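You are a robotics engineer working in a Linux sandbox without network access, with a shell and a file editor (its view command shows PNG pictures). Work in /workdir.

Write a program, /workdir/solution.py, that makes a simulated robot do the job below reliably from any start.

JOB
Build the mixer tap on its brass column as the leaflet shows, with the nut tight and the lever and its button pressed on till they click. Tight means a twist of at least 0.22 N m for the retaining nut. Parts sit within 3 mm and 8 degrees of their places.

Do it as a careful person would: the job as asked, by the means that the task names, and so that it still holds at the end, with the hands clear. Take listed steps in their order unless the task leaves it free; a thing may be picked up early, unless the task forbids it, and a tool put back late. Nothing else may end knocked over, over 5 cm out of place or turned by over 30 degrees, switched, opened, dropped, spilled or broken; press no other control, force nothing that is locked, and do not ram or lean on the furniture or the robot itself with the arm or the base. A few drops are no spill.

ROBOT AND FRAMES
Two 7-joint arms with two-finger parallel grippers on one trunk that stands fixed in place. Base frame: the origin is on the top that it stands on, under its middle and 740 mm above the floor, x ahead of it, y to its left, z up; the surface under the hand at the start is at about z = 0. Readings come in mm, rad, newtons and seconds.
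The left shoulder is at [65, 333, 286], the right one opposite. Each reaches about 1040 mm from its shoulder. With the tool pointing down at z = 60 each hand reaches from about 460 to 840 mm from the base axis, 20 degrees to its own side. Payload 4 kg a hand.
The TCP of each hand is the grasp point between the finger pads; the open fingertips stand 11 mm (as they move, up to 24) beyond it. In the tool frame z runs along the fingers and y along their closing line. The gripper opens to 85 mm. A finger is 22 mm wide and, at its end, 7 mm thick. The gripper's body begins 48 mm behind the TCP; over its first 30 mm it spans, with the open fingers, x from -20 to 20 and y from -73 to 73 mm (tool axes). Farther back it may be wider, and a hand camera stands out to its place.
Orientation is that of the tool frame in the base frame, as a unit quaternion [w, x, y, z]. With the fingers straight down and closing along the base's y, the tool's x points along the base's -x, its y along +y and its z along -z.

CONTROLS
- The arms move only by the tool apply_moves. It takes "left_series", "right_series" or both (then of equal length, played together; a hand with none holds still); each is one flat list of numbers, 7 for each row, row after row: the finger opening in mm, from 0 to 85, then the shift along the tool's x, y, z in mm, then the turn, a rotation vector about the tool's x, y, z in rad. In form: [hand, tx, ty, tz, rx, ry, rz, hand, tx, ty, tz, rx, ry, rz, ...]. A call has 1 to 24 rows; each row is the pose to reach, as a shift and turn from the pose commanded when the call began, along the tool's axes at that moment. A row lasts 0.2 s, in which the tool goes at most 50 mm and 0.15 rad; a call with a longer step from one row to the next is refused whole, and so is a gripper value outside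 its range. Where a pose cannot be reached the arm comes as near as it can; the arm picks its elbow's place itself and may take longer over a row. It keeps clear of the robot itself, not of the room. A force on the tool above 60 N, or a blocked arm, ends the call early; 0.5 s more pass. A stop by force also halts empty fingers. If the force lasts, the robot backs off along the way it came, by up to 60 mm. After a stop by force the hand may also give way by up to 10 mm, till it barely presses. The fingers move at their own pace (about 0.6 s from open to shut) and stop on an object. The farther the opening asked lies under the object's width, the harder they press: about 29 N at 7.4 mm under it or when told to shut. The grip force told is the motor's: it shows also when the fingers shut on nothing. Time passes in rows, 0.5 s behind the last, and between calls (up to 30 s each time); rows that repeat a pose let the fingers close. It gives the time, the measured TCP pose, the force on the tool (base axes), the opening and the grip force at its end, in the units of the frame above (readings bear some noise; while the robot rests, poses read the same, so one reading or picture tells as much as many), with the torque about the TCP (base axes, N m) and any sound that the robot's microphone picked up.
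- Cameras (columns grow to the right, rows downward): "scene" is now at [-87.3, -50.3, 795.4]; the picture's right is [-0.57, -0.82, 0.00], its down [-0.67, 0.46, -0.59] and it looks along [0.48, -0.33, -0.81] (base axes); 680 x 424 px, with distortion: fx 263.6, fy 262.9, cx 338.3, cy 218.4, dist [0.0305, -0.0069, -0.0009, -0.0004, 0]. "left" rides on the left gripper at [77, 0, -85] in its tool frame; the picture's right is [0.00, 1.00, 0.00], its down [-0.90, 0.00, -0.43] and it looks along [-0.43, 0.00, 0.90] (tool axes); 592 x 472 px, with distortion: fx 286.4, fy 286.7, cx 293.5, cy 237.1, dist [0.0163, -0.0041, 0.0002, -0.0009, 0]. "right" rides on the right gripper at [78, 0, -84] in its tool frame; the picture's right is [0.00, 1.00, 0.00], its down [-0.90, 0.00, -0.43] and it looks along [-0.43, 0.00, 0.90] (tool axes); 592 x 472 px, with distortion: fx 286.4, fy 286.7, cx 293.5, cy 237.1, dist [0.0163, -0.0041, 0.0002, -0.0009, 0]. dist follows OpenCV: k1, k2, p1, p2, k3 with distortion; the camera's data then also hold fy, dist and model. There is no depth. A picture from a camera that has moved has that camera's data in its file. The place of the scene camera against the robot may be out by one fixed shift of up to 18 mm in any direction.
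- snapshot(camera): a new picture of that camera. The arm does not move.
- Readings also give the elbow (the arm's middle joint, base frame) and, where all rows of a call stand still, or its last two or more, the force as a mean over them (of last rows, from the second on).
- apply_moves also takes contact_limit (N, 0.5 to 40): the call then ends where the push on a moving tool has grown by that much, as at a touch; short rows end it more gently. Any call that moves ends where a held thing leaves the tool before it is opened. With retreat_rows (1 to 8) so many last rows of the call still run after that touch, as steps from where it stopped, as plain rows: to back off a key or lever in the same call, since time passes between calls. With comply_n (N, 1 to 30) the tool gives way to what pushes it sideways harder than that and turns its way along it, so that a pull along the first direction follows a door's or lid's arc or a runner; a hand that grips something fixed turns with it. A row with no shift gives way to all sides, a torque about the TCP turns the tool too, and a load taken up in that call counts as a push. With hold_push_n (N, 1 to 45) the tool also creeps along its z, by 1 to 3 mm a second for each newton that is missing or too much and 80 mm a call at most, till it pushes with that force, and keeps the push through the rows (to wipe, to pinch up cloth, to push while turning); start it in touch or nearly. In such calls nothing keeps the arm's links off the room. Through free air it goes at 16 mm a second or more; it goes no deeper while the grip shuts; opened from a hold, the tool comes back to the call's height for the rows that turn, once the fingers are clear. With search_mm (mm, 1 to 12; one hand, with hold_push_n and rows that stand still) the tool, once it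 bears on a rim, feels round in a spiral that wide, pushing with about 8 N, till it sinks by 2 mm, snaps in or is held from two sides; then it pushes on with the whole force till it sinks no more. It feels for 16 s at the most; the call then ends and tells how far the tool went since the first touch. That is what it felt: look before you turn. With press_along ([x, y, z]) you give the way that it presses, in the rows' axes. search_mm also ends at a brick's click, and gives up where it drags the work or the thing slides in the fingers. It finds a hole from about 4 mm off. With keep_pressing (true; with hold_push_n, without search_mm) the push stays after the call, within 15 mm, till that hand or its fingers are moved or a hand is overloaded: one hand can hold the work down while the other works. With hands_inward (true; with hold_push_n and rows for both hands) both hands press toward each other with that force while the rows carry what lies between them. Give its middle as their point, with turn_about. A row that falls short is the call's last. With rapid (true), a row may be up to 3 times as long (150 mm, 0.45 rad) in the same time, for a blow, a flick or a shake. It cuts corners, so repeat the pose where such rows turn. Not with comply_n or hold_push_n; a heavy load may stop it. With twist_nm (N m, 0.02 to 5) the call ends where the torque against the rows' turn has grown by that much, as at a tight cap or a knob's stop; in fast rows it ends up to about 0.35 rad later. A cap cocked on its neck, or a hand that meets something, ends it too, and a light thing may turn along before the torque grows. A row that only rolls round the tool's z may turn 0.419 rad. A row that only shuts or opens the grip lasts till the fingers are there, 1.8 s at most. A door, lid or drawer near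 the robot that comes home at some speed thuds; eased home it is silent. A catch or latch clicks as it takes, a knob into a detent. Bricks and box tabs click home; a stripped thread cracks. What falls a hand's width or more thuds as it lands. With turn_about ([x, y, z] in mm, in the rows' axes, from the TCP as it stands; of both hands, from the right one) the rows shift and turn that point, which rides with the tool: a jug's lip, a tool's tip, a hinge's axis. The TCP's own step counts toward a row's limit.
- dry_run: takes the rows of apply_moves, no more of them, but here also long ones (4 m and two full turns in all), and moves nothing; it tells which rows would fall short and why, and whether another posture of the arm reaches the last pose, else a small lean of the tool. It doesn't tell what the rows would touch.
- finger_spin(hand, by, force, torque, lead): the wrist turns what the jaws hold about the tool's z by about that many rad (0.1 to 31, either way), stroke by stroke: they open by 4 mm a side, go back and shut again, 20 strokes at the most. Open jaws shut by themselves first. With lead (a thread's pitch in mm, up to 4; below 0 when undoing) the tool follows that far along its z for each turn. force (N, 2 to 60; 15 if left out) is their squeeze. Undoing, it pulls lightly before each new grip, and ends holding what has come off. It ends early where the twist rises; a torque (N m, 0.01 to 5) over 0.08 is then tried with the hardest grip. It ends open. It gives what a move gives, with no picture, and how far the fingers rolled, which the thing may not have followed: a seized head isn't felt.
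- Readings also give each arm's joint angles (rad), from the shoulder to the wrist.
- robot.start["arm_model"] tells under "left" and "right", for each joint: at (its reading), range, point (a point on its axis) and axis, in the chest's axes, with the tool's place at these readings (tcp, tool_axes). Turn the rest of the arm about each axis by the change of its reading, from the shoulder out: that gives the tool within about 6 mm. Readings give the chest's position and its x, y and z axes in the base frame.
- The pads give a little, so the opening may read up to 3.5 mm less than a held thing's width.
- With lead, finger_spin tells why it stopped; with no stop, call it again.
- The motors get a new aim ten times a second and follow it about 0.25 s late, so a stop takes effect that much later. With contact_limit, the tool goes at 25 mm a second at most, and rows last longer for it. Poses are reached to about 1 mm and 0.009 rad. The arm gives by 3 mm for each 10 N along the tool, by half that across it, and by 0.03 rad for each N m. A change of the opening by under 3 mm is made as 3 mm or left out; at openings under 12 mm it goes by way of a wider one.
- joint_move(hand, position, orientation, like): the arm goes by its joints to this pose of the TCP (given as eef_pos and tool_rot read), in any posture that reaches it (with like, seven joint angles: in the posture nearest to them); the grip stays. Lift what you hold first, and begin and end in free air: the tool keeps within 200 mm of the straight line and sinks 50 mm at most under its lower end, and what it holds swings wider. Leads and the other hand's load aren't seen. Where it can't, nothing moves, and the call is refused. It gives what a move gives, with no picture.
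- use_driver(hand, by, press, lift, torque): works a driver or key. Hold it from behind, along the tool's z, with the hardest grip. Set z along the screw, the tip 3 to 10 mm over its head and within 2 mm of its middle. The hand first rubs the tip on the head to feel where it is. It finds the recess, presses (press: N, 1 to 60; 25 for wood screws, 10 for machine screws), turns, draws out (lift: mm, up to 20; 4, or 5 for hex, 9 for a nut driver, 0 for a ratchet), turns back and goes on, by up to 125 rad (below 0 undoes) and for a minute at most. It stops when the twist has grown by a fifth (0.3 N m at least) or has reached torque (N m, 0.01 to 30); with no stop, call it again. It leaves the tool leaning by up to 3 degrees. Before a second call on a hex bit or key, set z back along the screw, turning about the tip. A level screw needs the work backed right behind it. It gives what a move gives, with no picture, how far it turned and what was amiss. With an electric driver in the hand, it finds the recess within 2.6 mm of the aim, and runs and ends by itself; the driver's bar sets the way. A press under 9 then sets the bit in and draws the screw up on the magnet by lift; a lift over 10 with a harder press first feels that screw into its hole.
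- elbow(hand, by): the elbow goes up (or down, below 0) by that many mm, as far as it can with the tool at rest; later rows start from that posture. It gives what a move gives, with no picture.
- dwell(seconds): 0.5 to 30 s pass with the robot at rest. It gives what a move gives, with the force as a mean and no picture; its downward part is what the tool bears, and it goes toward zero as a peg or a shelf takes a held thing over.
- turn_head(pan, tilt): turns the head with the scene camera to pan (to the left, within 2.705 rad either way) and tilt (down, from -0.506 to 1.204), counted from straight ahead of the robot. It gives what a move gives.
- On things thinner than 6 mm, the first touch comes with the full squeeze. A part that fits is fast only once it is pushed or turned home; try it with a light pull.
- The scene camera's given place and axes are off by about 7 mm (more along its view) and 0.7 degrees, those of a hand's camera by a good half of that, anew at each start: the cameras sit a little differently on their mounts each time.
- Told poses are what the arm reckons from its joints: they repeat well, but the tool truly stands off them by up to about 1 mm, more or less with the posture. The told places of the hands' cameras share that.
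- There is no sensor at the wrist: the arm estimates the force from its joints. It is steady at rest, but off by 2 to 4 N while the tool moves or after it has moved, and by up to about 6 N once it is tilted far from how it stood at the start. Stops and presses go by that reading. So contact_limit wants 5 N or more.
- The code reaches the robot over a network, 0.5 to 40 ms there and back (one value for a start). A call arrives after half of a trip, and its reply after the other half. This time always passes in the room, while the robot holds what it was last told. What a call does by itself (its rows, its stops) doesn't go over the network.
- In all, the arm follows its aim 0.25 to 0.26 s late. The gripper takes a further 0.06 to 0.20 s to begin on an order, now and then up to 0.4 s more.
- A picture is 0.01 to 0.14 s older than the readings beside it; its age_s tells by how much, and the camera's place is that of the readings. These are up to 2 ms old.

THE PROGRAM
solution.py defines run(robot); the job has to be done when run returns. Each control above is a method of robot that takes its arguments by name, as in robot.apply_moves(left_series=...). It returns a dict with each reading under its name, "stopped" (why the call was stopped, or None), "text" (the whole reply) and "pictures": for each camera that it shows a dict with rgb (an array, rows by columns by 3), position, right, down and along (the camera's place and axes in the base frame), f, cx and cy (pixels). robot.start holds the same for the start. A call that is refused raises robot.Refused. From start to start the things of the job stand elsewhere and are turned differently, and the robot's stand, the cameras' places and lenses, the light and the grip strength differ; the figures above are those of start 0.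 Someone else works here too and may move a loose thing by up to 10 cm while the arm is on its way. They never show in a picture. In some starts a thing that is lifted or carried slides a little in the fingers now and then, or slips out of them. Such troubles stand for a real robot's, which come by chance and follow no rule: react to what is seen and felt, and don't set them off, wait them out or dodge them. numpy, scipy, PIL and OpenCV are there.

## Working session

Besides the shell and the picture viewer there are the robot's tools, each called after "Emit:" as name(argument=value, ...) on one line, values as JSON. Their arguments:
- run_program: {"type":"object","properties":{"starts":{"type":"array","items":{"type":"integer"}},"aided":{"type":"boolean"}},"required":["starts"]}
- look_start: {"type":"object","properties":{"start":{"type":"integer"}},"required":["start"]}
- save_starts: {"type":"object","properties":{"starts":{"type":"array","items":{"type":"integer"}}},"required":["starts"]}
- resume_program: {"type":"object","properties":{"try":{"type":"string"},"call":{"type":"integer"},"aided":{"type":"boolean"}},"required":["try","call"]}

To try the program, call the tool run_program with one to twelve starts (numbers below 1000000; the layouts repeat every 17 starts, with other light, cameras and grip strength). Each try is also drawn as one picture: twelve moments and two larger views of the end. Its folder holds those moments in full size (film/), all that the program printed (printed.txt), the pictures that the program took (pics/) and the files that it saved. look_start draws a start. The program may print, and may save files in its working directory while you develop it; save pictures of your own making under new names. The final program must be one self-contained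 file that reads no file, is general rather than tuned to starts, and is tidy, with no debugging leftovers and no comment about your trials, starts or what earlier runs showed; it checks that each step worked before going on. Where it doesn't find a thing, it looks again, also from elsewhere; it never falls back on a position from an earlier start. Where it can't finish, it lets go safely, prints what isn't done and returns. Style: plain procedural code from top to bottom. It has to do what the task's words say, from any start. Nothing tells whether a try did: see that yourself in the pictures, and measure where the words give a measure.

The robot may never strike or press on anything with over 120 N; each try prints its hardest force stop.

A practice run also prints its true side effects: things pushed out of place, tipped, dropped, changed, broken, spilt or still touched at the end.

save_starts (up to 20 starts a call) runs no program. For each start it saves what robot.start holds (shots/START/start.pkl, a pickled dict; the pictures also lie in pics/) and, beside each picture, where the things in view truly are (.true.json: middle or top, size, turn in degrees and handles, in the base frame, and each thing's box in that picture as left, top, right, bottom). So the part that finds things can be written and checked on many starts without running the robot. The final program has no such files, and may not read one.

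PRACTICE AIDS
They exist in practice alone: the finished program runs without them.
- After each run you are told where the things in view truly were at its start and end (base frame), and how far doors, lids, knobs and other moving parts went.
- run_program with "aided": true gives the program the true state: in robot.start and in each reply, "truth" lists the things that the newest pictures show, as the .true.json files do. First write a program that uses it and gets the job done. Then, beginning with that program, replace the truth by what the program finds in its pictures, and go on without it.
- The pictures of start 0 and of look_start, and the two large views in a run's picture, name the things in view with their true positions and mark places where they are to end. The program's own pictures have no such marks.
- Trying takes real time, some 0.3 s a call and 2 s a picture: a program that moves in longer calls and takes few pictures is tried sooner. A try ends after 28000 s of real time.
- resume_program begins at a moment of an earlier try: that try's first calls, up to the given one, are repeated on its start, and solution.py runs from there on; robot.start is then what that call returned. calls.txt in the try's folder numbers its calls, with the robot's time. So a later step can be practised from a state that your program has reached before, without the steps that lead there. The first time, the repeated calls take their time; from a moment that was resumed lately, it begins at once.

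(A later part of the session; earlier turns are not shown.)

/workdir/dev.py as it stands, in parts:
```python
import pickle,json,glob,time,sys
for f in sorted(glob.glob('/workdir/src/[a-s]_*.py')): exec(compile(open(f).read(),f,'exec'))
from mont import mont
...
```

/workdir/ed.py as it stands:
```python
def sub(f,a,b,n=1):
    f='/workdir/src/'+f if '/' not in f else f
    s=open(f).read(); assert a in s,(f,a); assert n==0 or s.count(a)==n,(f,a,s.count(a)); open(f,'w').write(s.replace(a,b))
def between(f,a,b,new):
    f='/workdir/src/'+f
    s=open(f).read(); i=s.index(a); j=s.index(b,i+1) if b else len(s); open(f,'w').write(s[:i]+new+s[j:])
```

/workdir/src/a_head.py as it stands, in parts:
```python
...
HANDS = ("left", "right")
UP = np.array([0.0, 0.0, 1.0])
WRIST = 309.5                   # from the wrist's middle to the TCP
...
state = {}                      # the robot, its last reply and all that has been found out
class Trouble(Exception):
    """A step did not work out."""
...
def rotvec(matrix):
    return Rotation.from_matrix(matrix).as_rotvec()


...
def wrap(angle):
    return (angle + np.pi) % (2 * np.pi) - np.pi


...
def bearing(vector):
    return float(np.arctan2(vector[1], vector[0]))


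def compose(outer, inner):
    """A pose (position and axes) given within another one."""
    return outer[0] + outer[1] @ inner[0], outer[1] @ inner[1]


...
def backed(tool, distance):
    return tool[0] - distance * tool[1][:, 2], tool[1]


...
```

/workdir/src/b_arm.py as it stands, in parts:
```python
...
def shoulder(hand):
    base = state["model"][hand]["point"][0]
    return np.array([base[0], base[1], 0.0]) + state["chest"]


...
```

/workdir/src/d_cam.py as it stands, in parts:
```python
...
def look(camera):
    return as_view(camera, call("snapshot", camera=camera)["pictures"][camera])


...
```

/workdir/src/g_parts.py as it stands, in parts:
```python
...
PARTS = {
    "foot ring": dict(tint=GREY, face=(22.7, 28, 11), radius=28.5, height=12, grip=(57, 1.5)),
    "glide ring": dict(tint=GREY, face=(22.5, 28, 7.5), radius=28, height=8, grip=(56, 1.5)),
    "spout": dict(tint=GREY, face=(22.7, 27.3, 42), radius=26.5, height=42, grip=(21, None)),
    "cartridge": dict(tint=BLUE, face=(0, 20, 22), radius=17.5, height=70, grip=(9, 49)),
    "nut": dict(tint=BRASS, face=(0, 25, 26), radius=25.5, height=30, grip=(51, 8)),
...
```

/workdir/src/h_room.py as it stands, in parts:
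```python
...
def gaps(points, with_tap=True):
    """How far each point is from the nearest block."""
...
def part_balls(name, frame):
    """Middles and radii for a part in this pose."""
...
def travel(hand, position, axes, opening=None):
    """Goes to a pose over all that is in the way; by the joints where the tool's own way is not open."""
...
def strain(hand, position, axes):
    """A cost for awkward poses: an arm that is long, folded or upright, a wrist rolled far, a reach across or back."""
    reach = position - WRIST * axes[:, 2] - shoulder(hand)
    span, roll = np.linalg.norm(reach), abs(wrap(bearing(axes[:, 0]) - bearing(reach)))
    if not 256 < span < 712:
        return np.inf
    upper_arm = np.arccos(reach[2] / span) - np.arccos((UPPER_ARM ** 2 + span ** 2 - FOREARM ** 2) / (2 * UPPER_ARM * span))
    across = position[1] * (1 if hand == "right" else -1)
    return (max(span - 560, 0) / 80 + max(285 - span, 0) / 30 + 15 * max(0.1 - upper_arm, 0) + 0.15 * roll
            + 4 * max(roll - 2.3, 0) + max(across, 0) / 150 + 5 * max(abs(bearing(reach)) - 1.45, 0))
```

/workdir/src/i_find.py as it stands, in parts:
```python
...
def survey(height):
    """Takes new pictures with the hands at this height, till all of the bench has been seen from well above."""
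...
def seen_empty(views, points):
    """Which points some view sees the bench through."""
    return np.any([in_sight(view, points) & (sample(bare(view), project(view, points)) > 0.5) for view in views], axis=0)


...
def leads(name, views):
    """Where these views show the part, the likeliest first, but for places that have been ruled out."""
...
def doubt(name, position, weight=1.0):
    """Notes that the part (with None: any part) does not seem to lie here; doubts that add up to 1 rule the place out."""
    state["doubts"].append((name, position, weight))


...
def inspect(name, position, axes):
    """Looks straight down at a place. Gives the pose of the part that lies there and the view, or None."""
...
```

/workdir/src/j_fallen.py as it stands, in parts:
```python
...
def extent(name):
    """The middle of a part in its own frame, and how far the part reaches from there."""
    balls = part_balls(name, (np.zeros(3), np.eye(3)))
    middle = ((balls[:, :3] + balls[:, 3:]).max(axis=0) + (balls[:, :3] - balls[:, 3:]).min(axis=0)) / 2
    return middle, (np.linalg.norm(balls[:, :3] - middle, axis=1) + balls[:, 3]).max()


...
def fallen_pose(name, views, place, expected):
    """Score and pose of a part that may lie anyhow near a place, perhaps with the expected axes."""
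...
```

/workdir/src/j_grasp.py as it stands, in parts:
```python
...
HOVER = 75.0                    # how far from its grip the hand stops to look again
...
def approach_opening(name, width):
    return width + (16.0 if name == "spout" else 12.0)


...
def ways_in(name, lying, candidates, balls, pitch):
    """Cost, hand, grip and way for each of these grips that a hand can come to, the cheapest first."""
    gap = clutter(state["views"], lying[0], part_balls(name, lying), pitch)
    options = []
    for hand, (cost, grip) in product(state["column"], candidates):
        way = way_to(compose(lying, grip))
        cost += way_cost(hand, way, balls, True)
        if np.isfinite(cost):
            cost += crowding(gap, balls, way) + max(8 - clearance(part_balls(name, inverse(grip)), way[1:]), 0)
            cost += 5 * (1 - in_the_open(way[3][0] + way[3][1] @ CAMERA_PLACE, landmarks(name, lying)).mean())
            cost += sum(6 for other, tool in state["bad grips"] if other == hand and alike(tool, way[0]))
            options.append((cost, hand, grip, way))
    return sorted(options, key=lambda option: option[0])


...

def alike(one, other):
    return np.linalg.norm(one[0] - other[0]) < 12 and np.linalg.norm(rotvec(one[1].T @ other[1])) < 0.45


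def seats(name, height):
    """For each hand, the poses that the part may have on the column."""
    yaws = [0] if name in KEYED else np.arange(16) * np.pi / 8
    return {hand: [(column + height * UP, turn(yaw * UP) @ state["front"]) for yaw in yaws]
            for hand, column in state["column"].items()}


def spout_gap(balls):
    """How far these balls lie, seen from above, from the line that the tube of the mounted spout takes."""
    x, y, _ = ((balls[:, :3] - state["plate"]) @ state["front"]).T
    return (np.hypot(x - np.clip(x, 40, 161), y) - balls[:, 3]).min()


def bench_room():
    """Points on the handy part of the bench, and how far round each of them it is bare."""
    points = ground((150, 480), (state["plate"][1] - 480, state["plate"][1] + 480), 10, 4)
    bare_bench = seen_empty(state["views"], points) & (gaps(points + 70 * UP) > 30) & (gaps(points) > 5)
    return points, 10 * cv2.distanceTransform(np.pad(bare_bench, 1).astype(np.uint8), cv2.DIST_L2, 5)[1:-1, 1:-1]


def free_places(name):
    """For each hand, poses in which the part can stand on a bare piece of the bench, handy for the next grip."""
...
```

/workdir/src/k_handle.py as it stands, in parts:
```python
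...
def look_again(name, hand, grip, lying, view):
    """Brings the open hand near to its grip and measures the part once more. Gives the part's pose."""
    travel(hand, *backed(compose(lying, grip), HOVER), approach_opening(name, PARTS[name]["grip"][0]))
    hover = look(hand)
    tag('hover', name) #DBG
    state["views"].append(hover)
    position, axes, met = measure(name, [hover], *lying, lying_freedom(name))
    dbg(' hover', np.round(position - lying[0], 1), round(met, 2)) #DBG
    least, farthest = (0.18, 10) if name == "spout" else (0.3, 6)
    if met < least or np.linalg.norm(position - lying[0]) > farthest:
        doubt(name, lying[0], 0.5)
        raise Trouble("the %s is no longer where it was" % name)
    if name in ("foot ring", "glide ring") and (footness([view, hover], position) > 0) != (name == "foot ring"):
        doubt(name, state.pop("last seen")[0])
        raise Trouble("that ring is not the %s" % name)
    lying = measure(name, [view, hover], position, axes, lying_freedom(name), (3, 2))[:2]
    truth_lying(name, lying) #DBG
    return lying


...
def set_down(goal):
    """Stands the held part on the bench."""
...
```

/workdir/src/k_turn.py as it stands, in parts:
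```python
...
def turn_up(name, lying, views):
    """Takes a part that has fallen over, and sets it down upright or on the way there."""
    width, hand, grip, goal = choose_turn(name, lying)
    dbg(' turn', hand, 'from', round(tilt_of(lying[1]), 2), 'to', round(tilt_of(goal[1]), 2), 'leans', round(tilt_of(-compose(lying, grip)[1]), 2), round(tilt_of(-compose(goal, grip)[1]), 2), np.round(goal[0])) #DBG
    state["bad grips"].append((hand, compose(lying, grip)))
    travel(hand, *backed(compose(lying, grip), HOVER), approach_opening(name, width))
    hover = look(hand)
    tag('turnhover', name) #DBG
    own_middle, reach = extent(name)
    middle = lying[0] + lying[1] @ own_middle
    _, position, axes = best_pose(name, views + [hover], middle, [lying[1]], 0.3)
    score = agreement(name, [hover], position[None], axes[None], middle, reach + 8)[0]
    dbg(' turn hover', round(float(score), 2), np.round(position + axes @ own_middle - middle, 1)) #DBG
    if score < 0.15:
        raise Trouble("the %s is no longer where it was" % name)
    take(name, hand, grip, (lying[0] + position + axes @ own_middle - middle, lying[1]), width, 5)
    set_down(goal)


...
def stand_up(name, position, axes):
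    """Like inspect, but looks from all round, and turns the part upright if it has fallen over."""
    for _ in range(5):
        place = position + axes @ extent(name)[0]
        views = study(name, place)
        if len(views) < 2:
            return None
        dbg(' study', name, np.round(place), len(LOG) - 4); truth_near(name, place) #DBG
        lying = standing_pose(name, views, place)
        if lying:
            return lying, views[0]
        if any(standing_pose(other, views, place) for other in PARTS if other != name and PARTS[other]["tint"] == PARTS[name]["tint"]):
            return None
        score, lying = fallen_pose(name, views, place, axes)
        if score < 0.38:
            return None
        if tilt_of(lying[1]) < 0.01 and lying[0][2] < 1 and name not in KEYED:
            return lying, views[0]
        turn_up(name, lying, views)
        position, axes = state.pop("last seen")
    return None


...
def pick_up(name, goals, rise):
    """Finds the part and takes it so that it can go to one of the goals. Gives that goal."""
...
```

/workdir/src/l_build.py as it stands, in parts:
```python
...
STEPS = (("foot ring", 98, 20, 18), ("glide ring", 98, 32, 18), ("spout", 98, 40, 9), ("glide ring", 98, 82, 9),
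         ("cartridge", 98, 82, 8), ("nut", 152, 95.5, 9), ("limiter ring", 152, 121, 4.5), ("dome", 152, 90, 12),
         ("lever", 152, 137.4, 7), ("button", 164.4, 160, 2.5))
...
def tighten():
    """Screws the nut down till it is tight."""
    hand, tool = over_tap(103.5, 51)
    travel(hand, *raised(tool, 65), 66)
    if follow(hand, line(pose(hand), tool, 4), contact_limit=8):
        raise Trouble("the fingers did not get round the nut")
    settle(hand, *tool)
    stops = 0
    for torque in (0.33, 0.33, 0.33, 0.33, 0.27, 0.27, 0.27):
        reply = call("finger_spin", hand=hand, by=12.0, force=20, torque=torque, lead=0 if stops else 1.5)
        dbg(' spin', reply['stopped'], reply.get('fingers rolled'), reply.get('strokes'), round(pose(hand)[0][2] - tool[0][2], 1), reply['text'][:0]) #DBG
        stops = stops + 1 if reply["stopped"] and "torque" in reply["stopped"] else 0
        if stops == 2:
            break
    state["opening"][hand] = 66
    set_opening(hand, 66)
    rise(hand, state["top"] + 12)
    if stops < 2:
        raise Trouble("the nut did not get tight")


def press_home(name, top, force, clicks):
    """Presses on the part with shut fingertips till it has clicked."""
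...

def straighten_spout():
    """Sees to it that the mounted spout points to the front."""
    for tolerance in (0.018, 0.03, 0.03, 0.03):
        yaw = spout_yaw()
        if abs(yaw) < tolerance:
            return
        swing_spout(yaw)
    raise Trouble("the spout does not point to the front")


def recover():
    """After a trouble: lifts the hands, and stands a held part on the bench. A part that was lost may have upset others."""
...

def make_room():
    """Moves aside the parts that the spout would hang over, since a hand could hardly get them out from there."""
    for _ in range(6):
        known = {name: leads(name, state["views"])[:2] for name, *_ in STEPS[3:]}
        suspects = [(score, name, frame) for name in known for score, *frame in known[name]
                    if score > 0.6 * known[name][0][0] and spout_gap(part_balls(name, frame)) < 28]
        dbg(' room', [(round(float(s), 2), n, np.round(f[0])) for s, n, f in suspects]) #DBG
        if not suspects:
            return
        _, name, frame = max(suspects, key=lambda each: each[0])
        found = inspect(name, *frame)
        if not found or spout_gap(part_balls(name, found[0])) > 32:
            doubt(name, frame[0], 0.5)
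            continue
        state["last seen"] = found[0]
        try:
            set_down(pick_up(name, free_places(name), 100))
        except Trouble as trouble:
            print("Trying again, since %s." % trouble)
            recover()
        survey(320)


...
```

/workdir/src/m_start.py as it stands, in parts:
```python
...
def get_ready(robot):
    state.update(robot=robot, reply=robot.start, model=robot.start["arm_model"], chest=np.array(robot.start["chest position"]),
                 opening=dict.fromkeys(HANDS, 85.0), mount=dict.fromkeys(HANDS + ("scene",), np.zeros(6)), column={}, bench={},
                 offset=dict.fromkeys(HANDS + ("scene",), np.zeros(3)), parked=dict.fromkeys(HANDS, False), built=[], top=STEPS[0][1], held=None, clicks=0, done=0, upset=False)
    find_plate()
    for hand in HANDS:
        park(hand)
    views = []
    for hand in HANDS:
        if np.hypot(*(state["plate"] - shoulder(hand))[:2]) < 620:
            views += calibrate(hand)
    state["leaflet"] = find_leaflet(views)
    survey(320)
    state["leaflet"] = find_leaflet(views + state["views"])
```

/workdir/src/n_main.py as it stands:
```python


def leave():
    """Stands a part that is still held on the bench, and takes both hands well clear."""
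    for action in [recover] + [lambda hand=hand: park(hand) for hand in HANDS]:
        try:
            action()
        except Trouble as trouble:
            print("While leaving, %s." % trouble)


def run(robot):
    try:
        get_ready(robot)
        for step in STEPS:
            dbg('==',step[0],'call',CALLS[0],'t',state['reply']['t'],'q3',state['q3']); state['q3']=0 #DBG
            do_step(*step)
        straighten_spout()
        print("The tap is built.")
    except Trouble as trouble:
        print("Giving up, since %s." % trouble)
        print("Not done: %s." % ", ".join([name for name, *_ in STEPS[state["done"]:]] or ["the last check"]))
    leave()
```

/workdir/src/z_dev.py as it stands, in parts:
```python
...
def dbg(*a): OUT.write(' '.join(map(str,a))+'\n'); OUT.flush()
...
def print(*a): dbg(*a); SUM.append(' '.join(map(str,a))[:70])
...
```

```bash
cd /workdir; cat > e1.py <<'E'
exec(open('ed.py').read())
# the other arm stands as a post over its shoulder
sub('h_room.py','''    """A cost for awkward poses: an arm that is long, folded or upright, a wrist rolled far, a reach across or back."""
    reach = position - WRIST * axes[:, 2] - shoulder(hand)
    span, roll = np.linalg.norm(reach), abs(wrap(bearing(axes[:, 0]) - bearing(reach)))
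    if not 256 < span < 712:
        return np.inf
''','''    """A cost for awkward poses: an arm that is long, folded or upright, a wrist rolled far, a reach across or back."""
    reach = position - WRIST * axes[:, 2] - shoulder(hand)
    span, roll = np.linalg.norm(reach), abs(wrap(bearing(axes[:, 0]) - bearing(reach)))
    to_other_arm = np.hypot(*(reach + shoulder(hand) - shoulder(HANDS[hand == "left"]))[:2])
    if not 256 < span < 712 or to_other_arm < 140:
        return np.inf
''')
sub('h_room.py','''max(across, 0) / 150 + 5 * max(abs(bearing(reach)) - 1.45, 0))''','''max(across, 0) / 150 + 5 * max(abs(bearing(reach)) - 1.45, 0)
            + max(220 - to_other_arm, 0) / 30)''')
# failed ways count as bad grips
sub('k_handle.py','''    travel(hand, *backed(compose(lying, grip), HOVER), approach_opening(name, PARTS[name]["grip"][0]))
    hover = look(hand)
''','''    state["bad grips"].append((hand, compose(lying, grip)))
    travel(hand, *backed(compose(lying, grip), HOVER), approach_opening(name, PARTS[name]["grip"][0]))
    state["bad grips"].pop()
    hover = look(hand)
''')
sub('j_grasp.py','''sum(6 for other, tool in state["bad grips"] if other == hand and alike(tool, way[0]))''','''sum(likeness_cost(tool, way[0]) for other, tool in state["bad grips"] if other == hand)''')
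between('j_grasp.py','def alike(','def seats(','''def likeness_cost(bad, tool):
    """What it costs to be like a grip that has failed: in the whole pose, or just in the wrist's place."""
    alike = np.linalg.norm(bad[0] - tool[0]) < 12 and np.linalg.norm(rotvec(bad[1].T @ tool[1])) < 0.45
    return 5 * alike + 1 * (np.linalg.norm(backed(bad, WRIST)[0] - backed(tool, WRIST)[0]) < 50)


''')
# room on the bench
sub('j_grasp.py','''    bare_bench = seen_empty(state["views"], points) & (gaps(points + 70 * UP) > 30) & (gaps(points) > 5)
''','''    bare_bench = np.all([seen_empty(state["views"], points + height * UP) for height in (0, 18, 36)], axis=0)
    bare_bench &= (gaps(points + 70 * UP) > 30) & (gaps(points) > 5)
''')
# study again where the part seems to be
sub('k_turn.py','''        score, lying = fallen_pose(name, views, place, axes)
        if score < 0.38:
            return None
''','''        score, lying = fallen_pose(name, views, place, axes)
        if score < 0.38:
            return None
        if np.hypot(*(lying[0] + lying[1] @ extent(name)[0] - place)[:2]) > 20 + extent(name)[1] / 3:
            position, axes = lying
            continue
''')
sub('k_turn.py','''    """Like inspect, but looks from all round, and turns the part upright if it has fallen over."""
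    for _ in range(5):''','''    """Like inspect, but looks from all round, and turns the part upright if it has fallen over."""
    for _ in range(7):''')
# retries
between('l_build.py','def make_room():',None,'''def keep_trying(tries, action, *arguments):
    """Does something; after a trouble it gets the hands clear and does it again."""
    for count in range(1, tries + 1):
        try:
            if count > 1:
                recover()
            return action(*arguments)
        except Trouble as trouble:
            if count == tries or isinstance(trouble, Missing):
                raise
            print("Trying again, since %s." % trouble)


def make_room():
    """Moves aside the parts that the spout would hang over, since a hand could hardly get them out from there."""
    for _ in range(6):
        if not state["views"]:
            survey(320)
        known = {name: leads(name, state["views"])[:2] for name, *_ in STEPS[3:]}
        suspects = [(score, name, frame) for name in known for score, *frame in known[name]
                    if score > 0.6 * known[name][0][0] and spout_gap(part_balls(name, frame)) < 28]
        dbg(' room', [(round(float(s), 2), n, np.round(f[0])) for s, n, f in suspects]) #DBG
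        if not suspects:
            return
        _, name, frame = max(suspects, key=lambda each: each[0])
        found = inspect(name, *frame)
        if found and spout_gap(part_balls(name, found[0])) < 32:
            state["last seen"] = found[0]
            set_down(pick_up(name, free_places(name), 100))
            state["views"] = []
        else:
            doubt(name, frame[0], 0.5)


def do_step(name, top, seat, slack):
    state.update({"top": top, "bad grips": [], "poor eyes": []})
    if name == "spout":
        keep_trying(8, make_room)
    state["last seen"], clicks = None, state["clicks"]
    keep_trying(12, put_on, name, seat, slack)
    state["built"].append(name)
    state["top"] = max(top, seat + PARTS[name]["height"])
    if name == "spout":
        keep_trying(3, straighten_spout)
    if name == "nut":
        keep_trying(3, tighten)
    if name == "lever":
        keep_trying(2, press_home, name, 165.5, 26, clicks)
    if name == "button":
        keep_trying(2, press_home, name, 175, 14, clicks)
    state["done"] += 1
''')
sub('n_main.py','        straighten_spout()\n','        keep_trying(3, straighten_spout)\n')
E
python e1.py; grep -n "last seen" src/*.py | grep -v "^src/[tyz]"
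```

```text
src/k_handle.py:47:        doubt(name, state.pop("last seen")[0])
src/k_handle.py:145:    state["last seen"] = (carried()[0] * [1, 1, 0] + goal[0] * UP, goal[1])
src/k_turn.py:138:        position, axes = state.pop("last seen")
src/k_turn.py:146:    last = state.pop("last seen", None)
src/k_turn.py:175:        state["last seen"] = lying
src/k_turn.py:180:            doubt(name, state.pop("last seen")[0])
src/l_build.py:181:        state.update({"held": None, "views": [], "last seen": None})
src/l_build.py:223:            state["last seen"] = found[0]
src/l_build.py:234:    state["last seen"], clicks = None, state["clicks"]
```

```bash
cd /workdir; cat > e2.py <<'E'
exec(open('ed.py').read())
sub('l_build.py','''        stops = stops + 1 if reply["stopped"] and "torque" in reply["stopped"] else 0
''','''        state["nut turned"] += reply.get("fingers rolled", 0)
        stops = stops + 1 if reply["stopped"] and "torque" in reply["stopped"] else 0
''')
sub('l_build.py','''        raise Trouble("the nut did not get tight")
''','''        raise Trouble("the nut did not get tight")
    if state["nut turned"] < 4 * np.pi:
        raise Trouble("the nut binds before it is down")
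''')
sub('m_start.py','''    state.update(robot=robot, reply=robot.start, model=robot.start["arm_model"], chest=np.array(robot.start["chest position"]),
                 opening=dict.fromkeys(HANDS, 85.0), mount=dict.fromkeys(HANDS + ("scene",), np.zeros(6)), column={}, bench={},
                 offset=dict.fromkeys(HANDS + ("scene",), np.zeros(3)), parked=dict.fromkeys(HANDS, False), built=[], top=STEPS[0][1], held=None, clicks=0, done=0, upset=False)
''','''    cameras = HANDS + ("scene",)
    state.clear()
    state.update({"robot": robot, "reply": robot.start, "model": robot.start["arm_model"],
                  "chest": np.array(robot.start["chest position"]), "opening": dict.fromkeys(HANDS, 85.0),
                  "parked": dict.fromkeys(HANDS, False), "held": None, "upset": False, "column": {}, "bench": {},
                  "mount": dict.fromkeys(cameras, np.zeros(6)), "offset": dict.fromkeys(cameras, np.zeros(3)),
                  "built": [], "top": STEPS[0][1], "clicks": 0, "nut turned": 0.0, "done": 0})
''')
E
python e2.py
cat > mkfinal.py <<'E'
import glob,re,ast,sys
s=''.join(open(f).read() for f in sorted(glob.glob('/workdir/src/[a-s]_*.py')))
s=''.join(l for l in s.splitlines(True) if not l.rstrip().endswith('#DBG'))
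s=re.sub(r'\n{4,}','\n\n\n',s).rstrip()+'\n'
open(sys.argv[1] if len(sys.argv)>1 else '/workdir/final.py','w').write(s)
t=ast.parse(s)
defs={}
for n in t.body:
    if isinstance(n,(ast.FunctionDef,ast.ClassDef)): defs.setdefault(n.name,[]).append(n.lineno)
    if isinstance(n,ast.Assign):
        for x in ast.walk(n):
            if isinstance(x,ast.Name) and isinstance(x.ctx,ast.Store): defs.setdefault(x.id,[]).append(n.lineno)
    if isinstance(n,(ast.Import,ast.ImportFrom)):
        for a in n.names: defs.setdefault((a.asname or a.name),[]).append(n.lineno)
used={x.id for x in ast.walk(t) if isinstance(x,ast.Name) and isinstance(x.ctx,ast.Load)}
print('unused',[k for k in defs if k not in used],'twice',[k for k,v in defs.items() if len(v)>1])
import builtins
for f in t.body:
    if isinstance(f,ast.FunctionDef):
        st={x.id for x in ast.walk(f) if isinstance(x,ast.Name) and isinstance(x.ctx,ast.Store)}|{a.arg for x in ast.walk(f) if isinstance(x,ast.arguments) for a in x.args+[y for y in (x.vararg,x.kwarg) if y]}|{x.name for x in ast.walk(f) if isinstance(x,(ast.FunctionDef,ast.ExceptHandler)) and x is not f}
        ld={x.id for x in ast.walk(f) if isinstance(x,ast.Name) and isinstance(x.ctx,ast.Load)}
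        if st-ld-{'_'}: print('unused local',f.name,st-ld-{'_'})
        if ld-st-set(defs)-set(dir(builtins)): print('UNDEFINED',f.name,ld-st-set(defs)-set(dir(builtins)))
        if st&set(defs): print('shadow',f.name,st&set(defs))
L=s.splitlines()
print(len(L),'lines; long:',[i+1 for i,l in enumerate(L) if len(l)>120])
E
python mkfinal.py; awk 'length>120 {print FILENAME":"FNR": "$0}' src/[a-s]_*.py | grep -v '#DBG'
```

```text
unused ['on_plane', 'run'] twice []
shadow turn {'rotvec'}
shadow pose {'y'}
shadow posture {'raised'}
shadow reposture {'y'}
unused local in_reach {'refusal'}
shadow project {'y'}
shadow behind {'leave', 'rise'}
shadow shifted {'y'}
shadow spot_plate {'y'}
shadow plate_outline {'y'}
unused local fit_plate {'view'}
shadow spot {'y'}
shadow hand_balls {'y'}
unused local measure {'view'}
unused local footness {'eye'}
shadow choose_grip {'rise'}
shadow spout_gap {'y'}
unused local feel {'reply'}
shadow pick_up {'rise'}
2038 lines; long: [355, 437, 564, 604, 607, 620, 758, 788, 804, 818, 829, 830, 893, 913, 921, 947, 987, 1012, 1040, 1061, 1063, 1087, 1132, 1134, 1136, 1157, 1189, 1210, 1217, 1246, 1270, 1290, 1291, 1376, 1401, 1496, 1540, 1545, 1553, 1576, 1584, 1598, 1603, 1605, 1633, 1651, 1785, 1851, 1877, 1985]
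src/d_cam.py:101:         state["bench"][view["camera"]] = np.median(seen[np.hypot(seen[:, 1] - reds[i], seen[:, 2] - blues[j]) < 0.06], axis=0)
src/e_fit.py:63:     """The picture, scaled so that the bench reads 1 in every colour, with two more layers: how grey and how blue it is."""
src/g_parts.py:5: # tint: the ranges of its redness, blueness and perhaps brightness; face: inner radius, outer radius and height of its top face;
src/g_parts.py:45:                 neck[behind(neck[:, :3], 2 * neck[:, :3].mean(axis=0) - eye, 17, 0, 35.5) & ~behind(neck[:, :3], eye, 7, 35, 70)]]
src/g_parts.py:48:             rows += [lug[~behind(lug[:, :3], eye, 17, 0, 35)]] + [stroke(stem[i - 1], stem[i], LIGHTER, 5)[1:-1] for i in range(4)]
src/g_parts.py:61:         rows = [head[~behind(2 * head[:, :3] - eye, eye, 4.8, 0, 4.9)], stub[~behind(2 * stub[:, :3] - eye, eye, 9, 4.8, 13.7)]]
src/h_room.py:107:         reposture(hand, *(over[1] if posture(hand, *over[1]) is not None else (end[0] + UP * max(250 - end[0][2], 0), axes)))
src/h_room.py:138:     upper_arm = np.arccos(reach[2] / span) - np.arccos((UPPER_ARM ** 2 + span ** 2 - FOREARM ** 2) / (2 * UPPER_ARM * span))
src/i_find.py:12:     """Which points a hand's camera has in its picture, over the fingers and with this margin, with the tool in this pose."""
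src/i_find.py:26:     for hand, yaw, lean, row, far in product(state["column"], np.arange(16) * np.pi / 8, (-0.5, -0.3, -0.12, 0, 0.2, 0.45),
src/i_find.py:37:             options.append((cost + sum(11 * max(1.1 - np.arccos(min(ray @ other, 1)), 0) for other in rays), hand, tool))
src/i_find.py:38:     return ((hand, tool) for _, hand, tool in sorted(options, key=lambda option: option[0]) if good_for_looking(hand, tool))
src/i_find.py:101:     return np.any([in_sight(view, points) & (sample(bare(view), project(view, points)) > 0.5) for view in views], axis=0)
src/i_find.py:121:     """A function that tells how far balls within 50 pitches of a place are from whatever lies there, but for own balls."""
src/i_find.py:129:     room = pitch * np.minimum([cv2.distanceTransform(1 - layer.astype(np.uint8), cv2.DIST_L2, 5) for layer in filled], 99)
src/i_find.py:155:         points = np.array([[radius * heading(angle) + 29 * UP for radius in (19, 20, 21)] for angle in (-0.06, 0.06, -0.36, 0.36)])
src/i_find.py:195:                 place = fit([view], lambda eye: outline_of(name, eye, False), lambda numbers, _: (numbers, np.eye(3), None),
src/i_find.py:220:     """Notes that the part (with None: any part) does not seem to lie here; doubts that add up to 1 rule the place out."""
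src/i_find.py:249:         found = [each for each in found if each[0] > (0.15 if name == "spout" else 0.25) and not ruled_out(name, each[1])]
src/i_find.py:271:     """Above zero for the foot ring, which is tall and narrow and mirrors the bench, and below it for a matt glide ring."""
src/i_find.py:273:     middle, _ = fit(views, lambda eye: rims, lambda numbers, view: (numbers, np.eye(3), None), position + 9.3 * UP, (6, 3, 2))
src/j_fallen.py:19:     "lever": [sleeve(GREY, 0, 28, 21)] + [(GREY, np.array([18, y, 21.7]), np.array([94, y, 33.4]), 4.3, -9) for y in (-4.5, 4.5)],
src/j_fallen.py:64:         rays, pixels = np.float32((points - eye) / np.linalg.norm(points - eye, axis=1, keepdims=True)), project(view, points)
src/j_fallen.py:66:         inside, near = ([covered(body, positions, axes, eye, rays, grown) for body in BODIES[name]] for grown in (0, span / 9))
src/j_fallen.py:68:         means = [np.sum(np.max([hit * tint for hit, tint in zip(hits, tints)], axis=0) * zone, axis=1) / (zone.sum(axis=1) + 8)
src/j_fallen.py:89:     """Score, position and axes of the pose that agrees best with the views, bred from poses near a place with these axes."""
src/j_fallen.py:121:     """Score and pose of the button. It is too small for its silhouette to tell, so edges are fitted to each way it can rest."""
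src/j_fallen.py:143:     found = [best_pose(name, views, place, [turn(yaw * UP) @ turn(tilt) for yaw in np.arange(36) * np.pi / 18 for tilt in group])
src/j_fallen.py:151:     lying = resting(name, middle, bearing(axes[:, 2]), tilt) if on_bench and name not in ("lever", "spout") else (position, axes)
src/j_fallen.py:181:     """Leads to a part that may have fallen: its colour where the first pictures showed none, or showed the part itself."""
src/j_grasp.py:14:         for far, roll, lean, yaw in product((20, 35, 50, 65), np.arange(-1.2, 1.21, 0.2), (-0.2, 0, 0.2, 0.4, 0.6), (np.pi, 0)):
src/j_grasp.py:34:     """What it costs for the tool to come along these poses, from the last to the first: in strain, tilt and nearness."""
src/j_grasp.py:35:     cost = strain(hand, *way[0]) + 0.5 * min(strain(hand, *way[-1]), 20) + 4 * np.arccos(np.clip(-way[0][1][2, 2], -1, 1))
src/j_grasp.py:121:     tilts = [turn([0, SPOUT_TIP, 0]) @ turn([roll, 0, 0]) for roll in (-0.5, 0, 0.5)] if name == "spout" else [np.eye(3)]
src/k_handle.py:10:     return np.vstack([circle(22.5, 42, np.negative(GREYER)), circle(26.7, 42, GREYER), opening[np.hypot(*through.T) < 21]])
src/k_handle.py:112:     reply = call("apply_moves", **series(hand, tool, [tool] * 4, 0), hold_push_n=10, search_mm=reach, press_along=(-tool[1][2]).tolist())
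src/k_turn.py:10:         return 21, [(TUBE[0] + far * along, turn(roll * along)[:, 1]) for far in (25, 50) for roll in np.arange(12) * np.pi / 12]
src/k_turn.py:15:     height, width = {"cartridge": (20, 35), "button": (9, 18)}.get(name, (PARTS[name]["height"] / 2, PARTS[name]["grip"][0]))
src/k_turn.py:23:     for (point, across), side, lean, depth in product(pinches(name, axes)[1], (1, -1), np.arange(-13, 14) * np.pi / 32, (1, 4, 9)):
src/k_turn.py:46:     for tilt in [(0, lean, 0) for lean in np.arange(-14, 15) * np.pi / 32] + [(roll, 0, 0) for roll in (-0.9, -0.6, -0.3, 0.3, 0.6, 0.9)]:
src/k_turn.py:54:             found.append((cost + 3 * np.sum(np.square(tilt)) + drop / (2 if name == "button" else 6), (height * UP - middle * [1, 1, 0], tool[1])))
src/k_turn.py:68:     options = [(cost + more, hand, grip, way, tool) for cost, hand, grip, way in ways_in(name, lying, candidates, balls, 6)
src/k_turn.py:73:         ends = [(cost + more + abs(np.hypot(*(place - shoulder(hand))[:2]) - 380) / 80, compose((place, turn(yaw * UP)), tool))
src/k_turn.py:75:         for total, end in sorted(ends, key=lambda each: each[0] + strain(hand, *each[1]) + strain(hand, *raised(each[1], 200)))[:60]:
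src/k_turn.py:107:     points = place * [1, 1, 0] + np.array([(reach + 10) * heading(angle) + 15 * UP for angle in np.arange(8) * np.pi / 4])
src/k_turn.py:127:         if any(standing_pose(other, views, place) for other in PARTS if other != name and PARTS[other]["tint"] == PARTS[name]["tint"]):
src/l_build.py:83:                for hand, column in state["column"].items() for yaw in bearing(state["front"][:, 0]) + np.arange(8) * np.pi / 4]
src/l_build.py:154:         arc = [compose((column, turn(angle * UP) @ state["front"]), grip) for angle in np.linspace(yaw, 0, 3 + int(abs(yaw) / 0.08))]
src/l_build.py:180:     """After a trouble: lifts the hands, and stands a held part on the bench. A part that was lost may have upset others."""
src/m_start.py:42:     middle, yaw, mount, met = max((fit_plate(views, guess, yaw, np.zeros(6)) for guess in guesses), key=lambda each: each[3])
```

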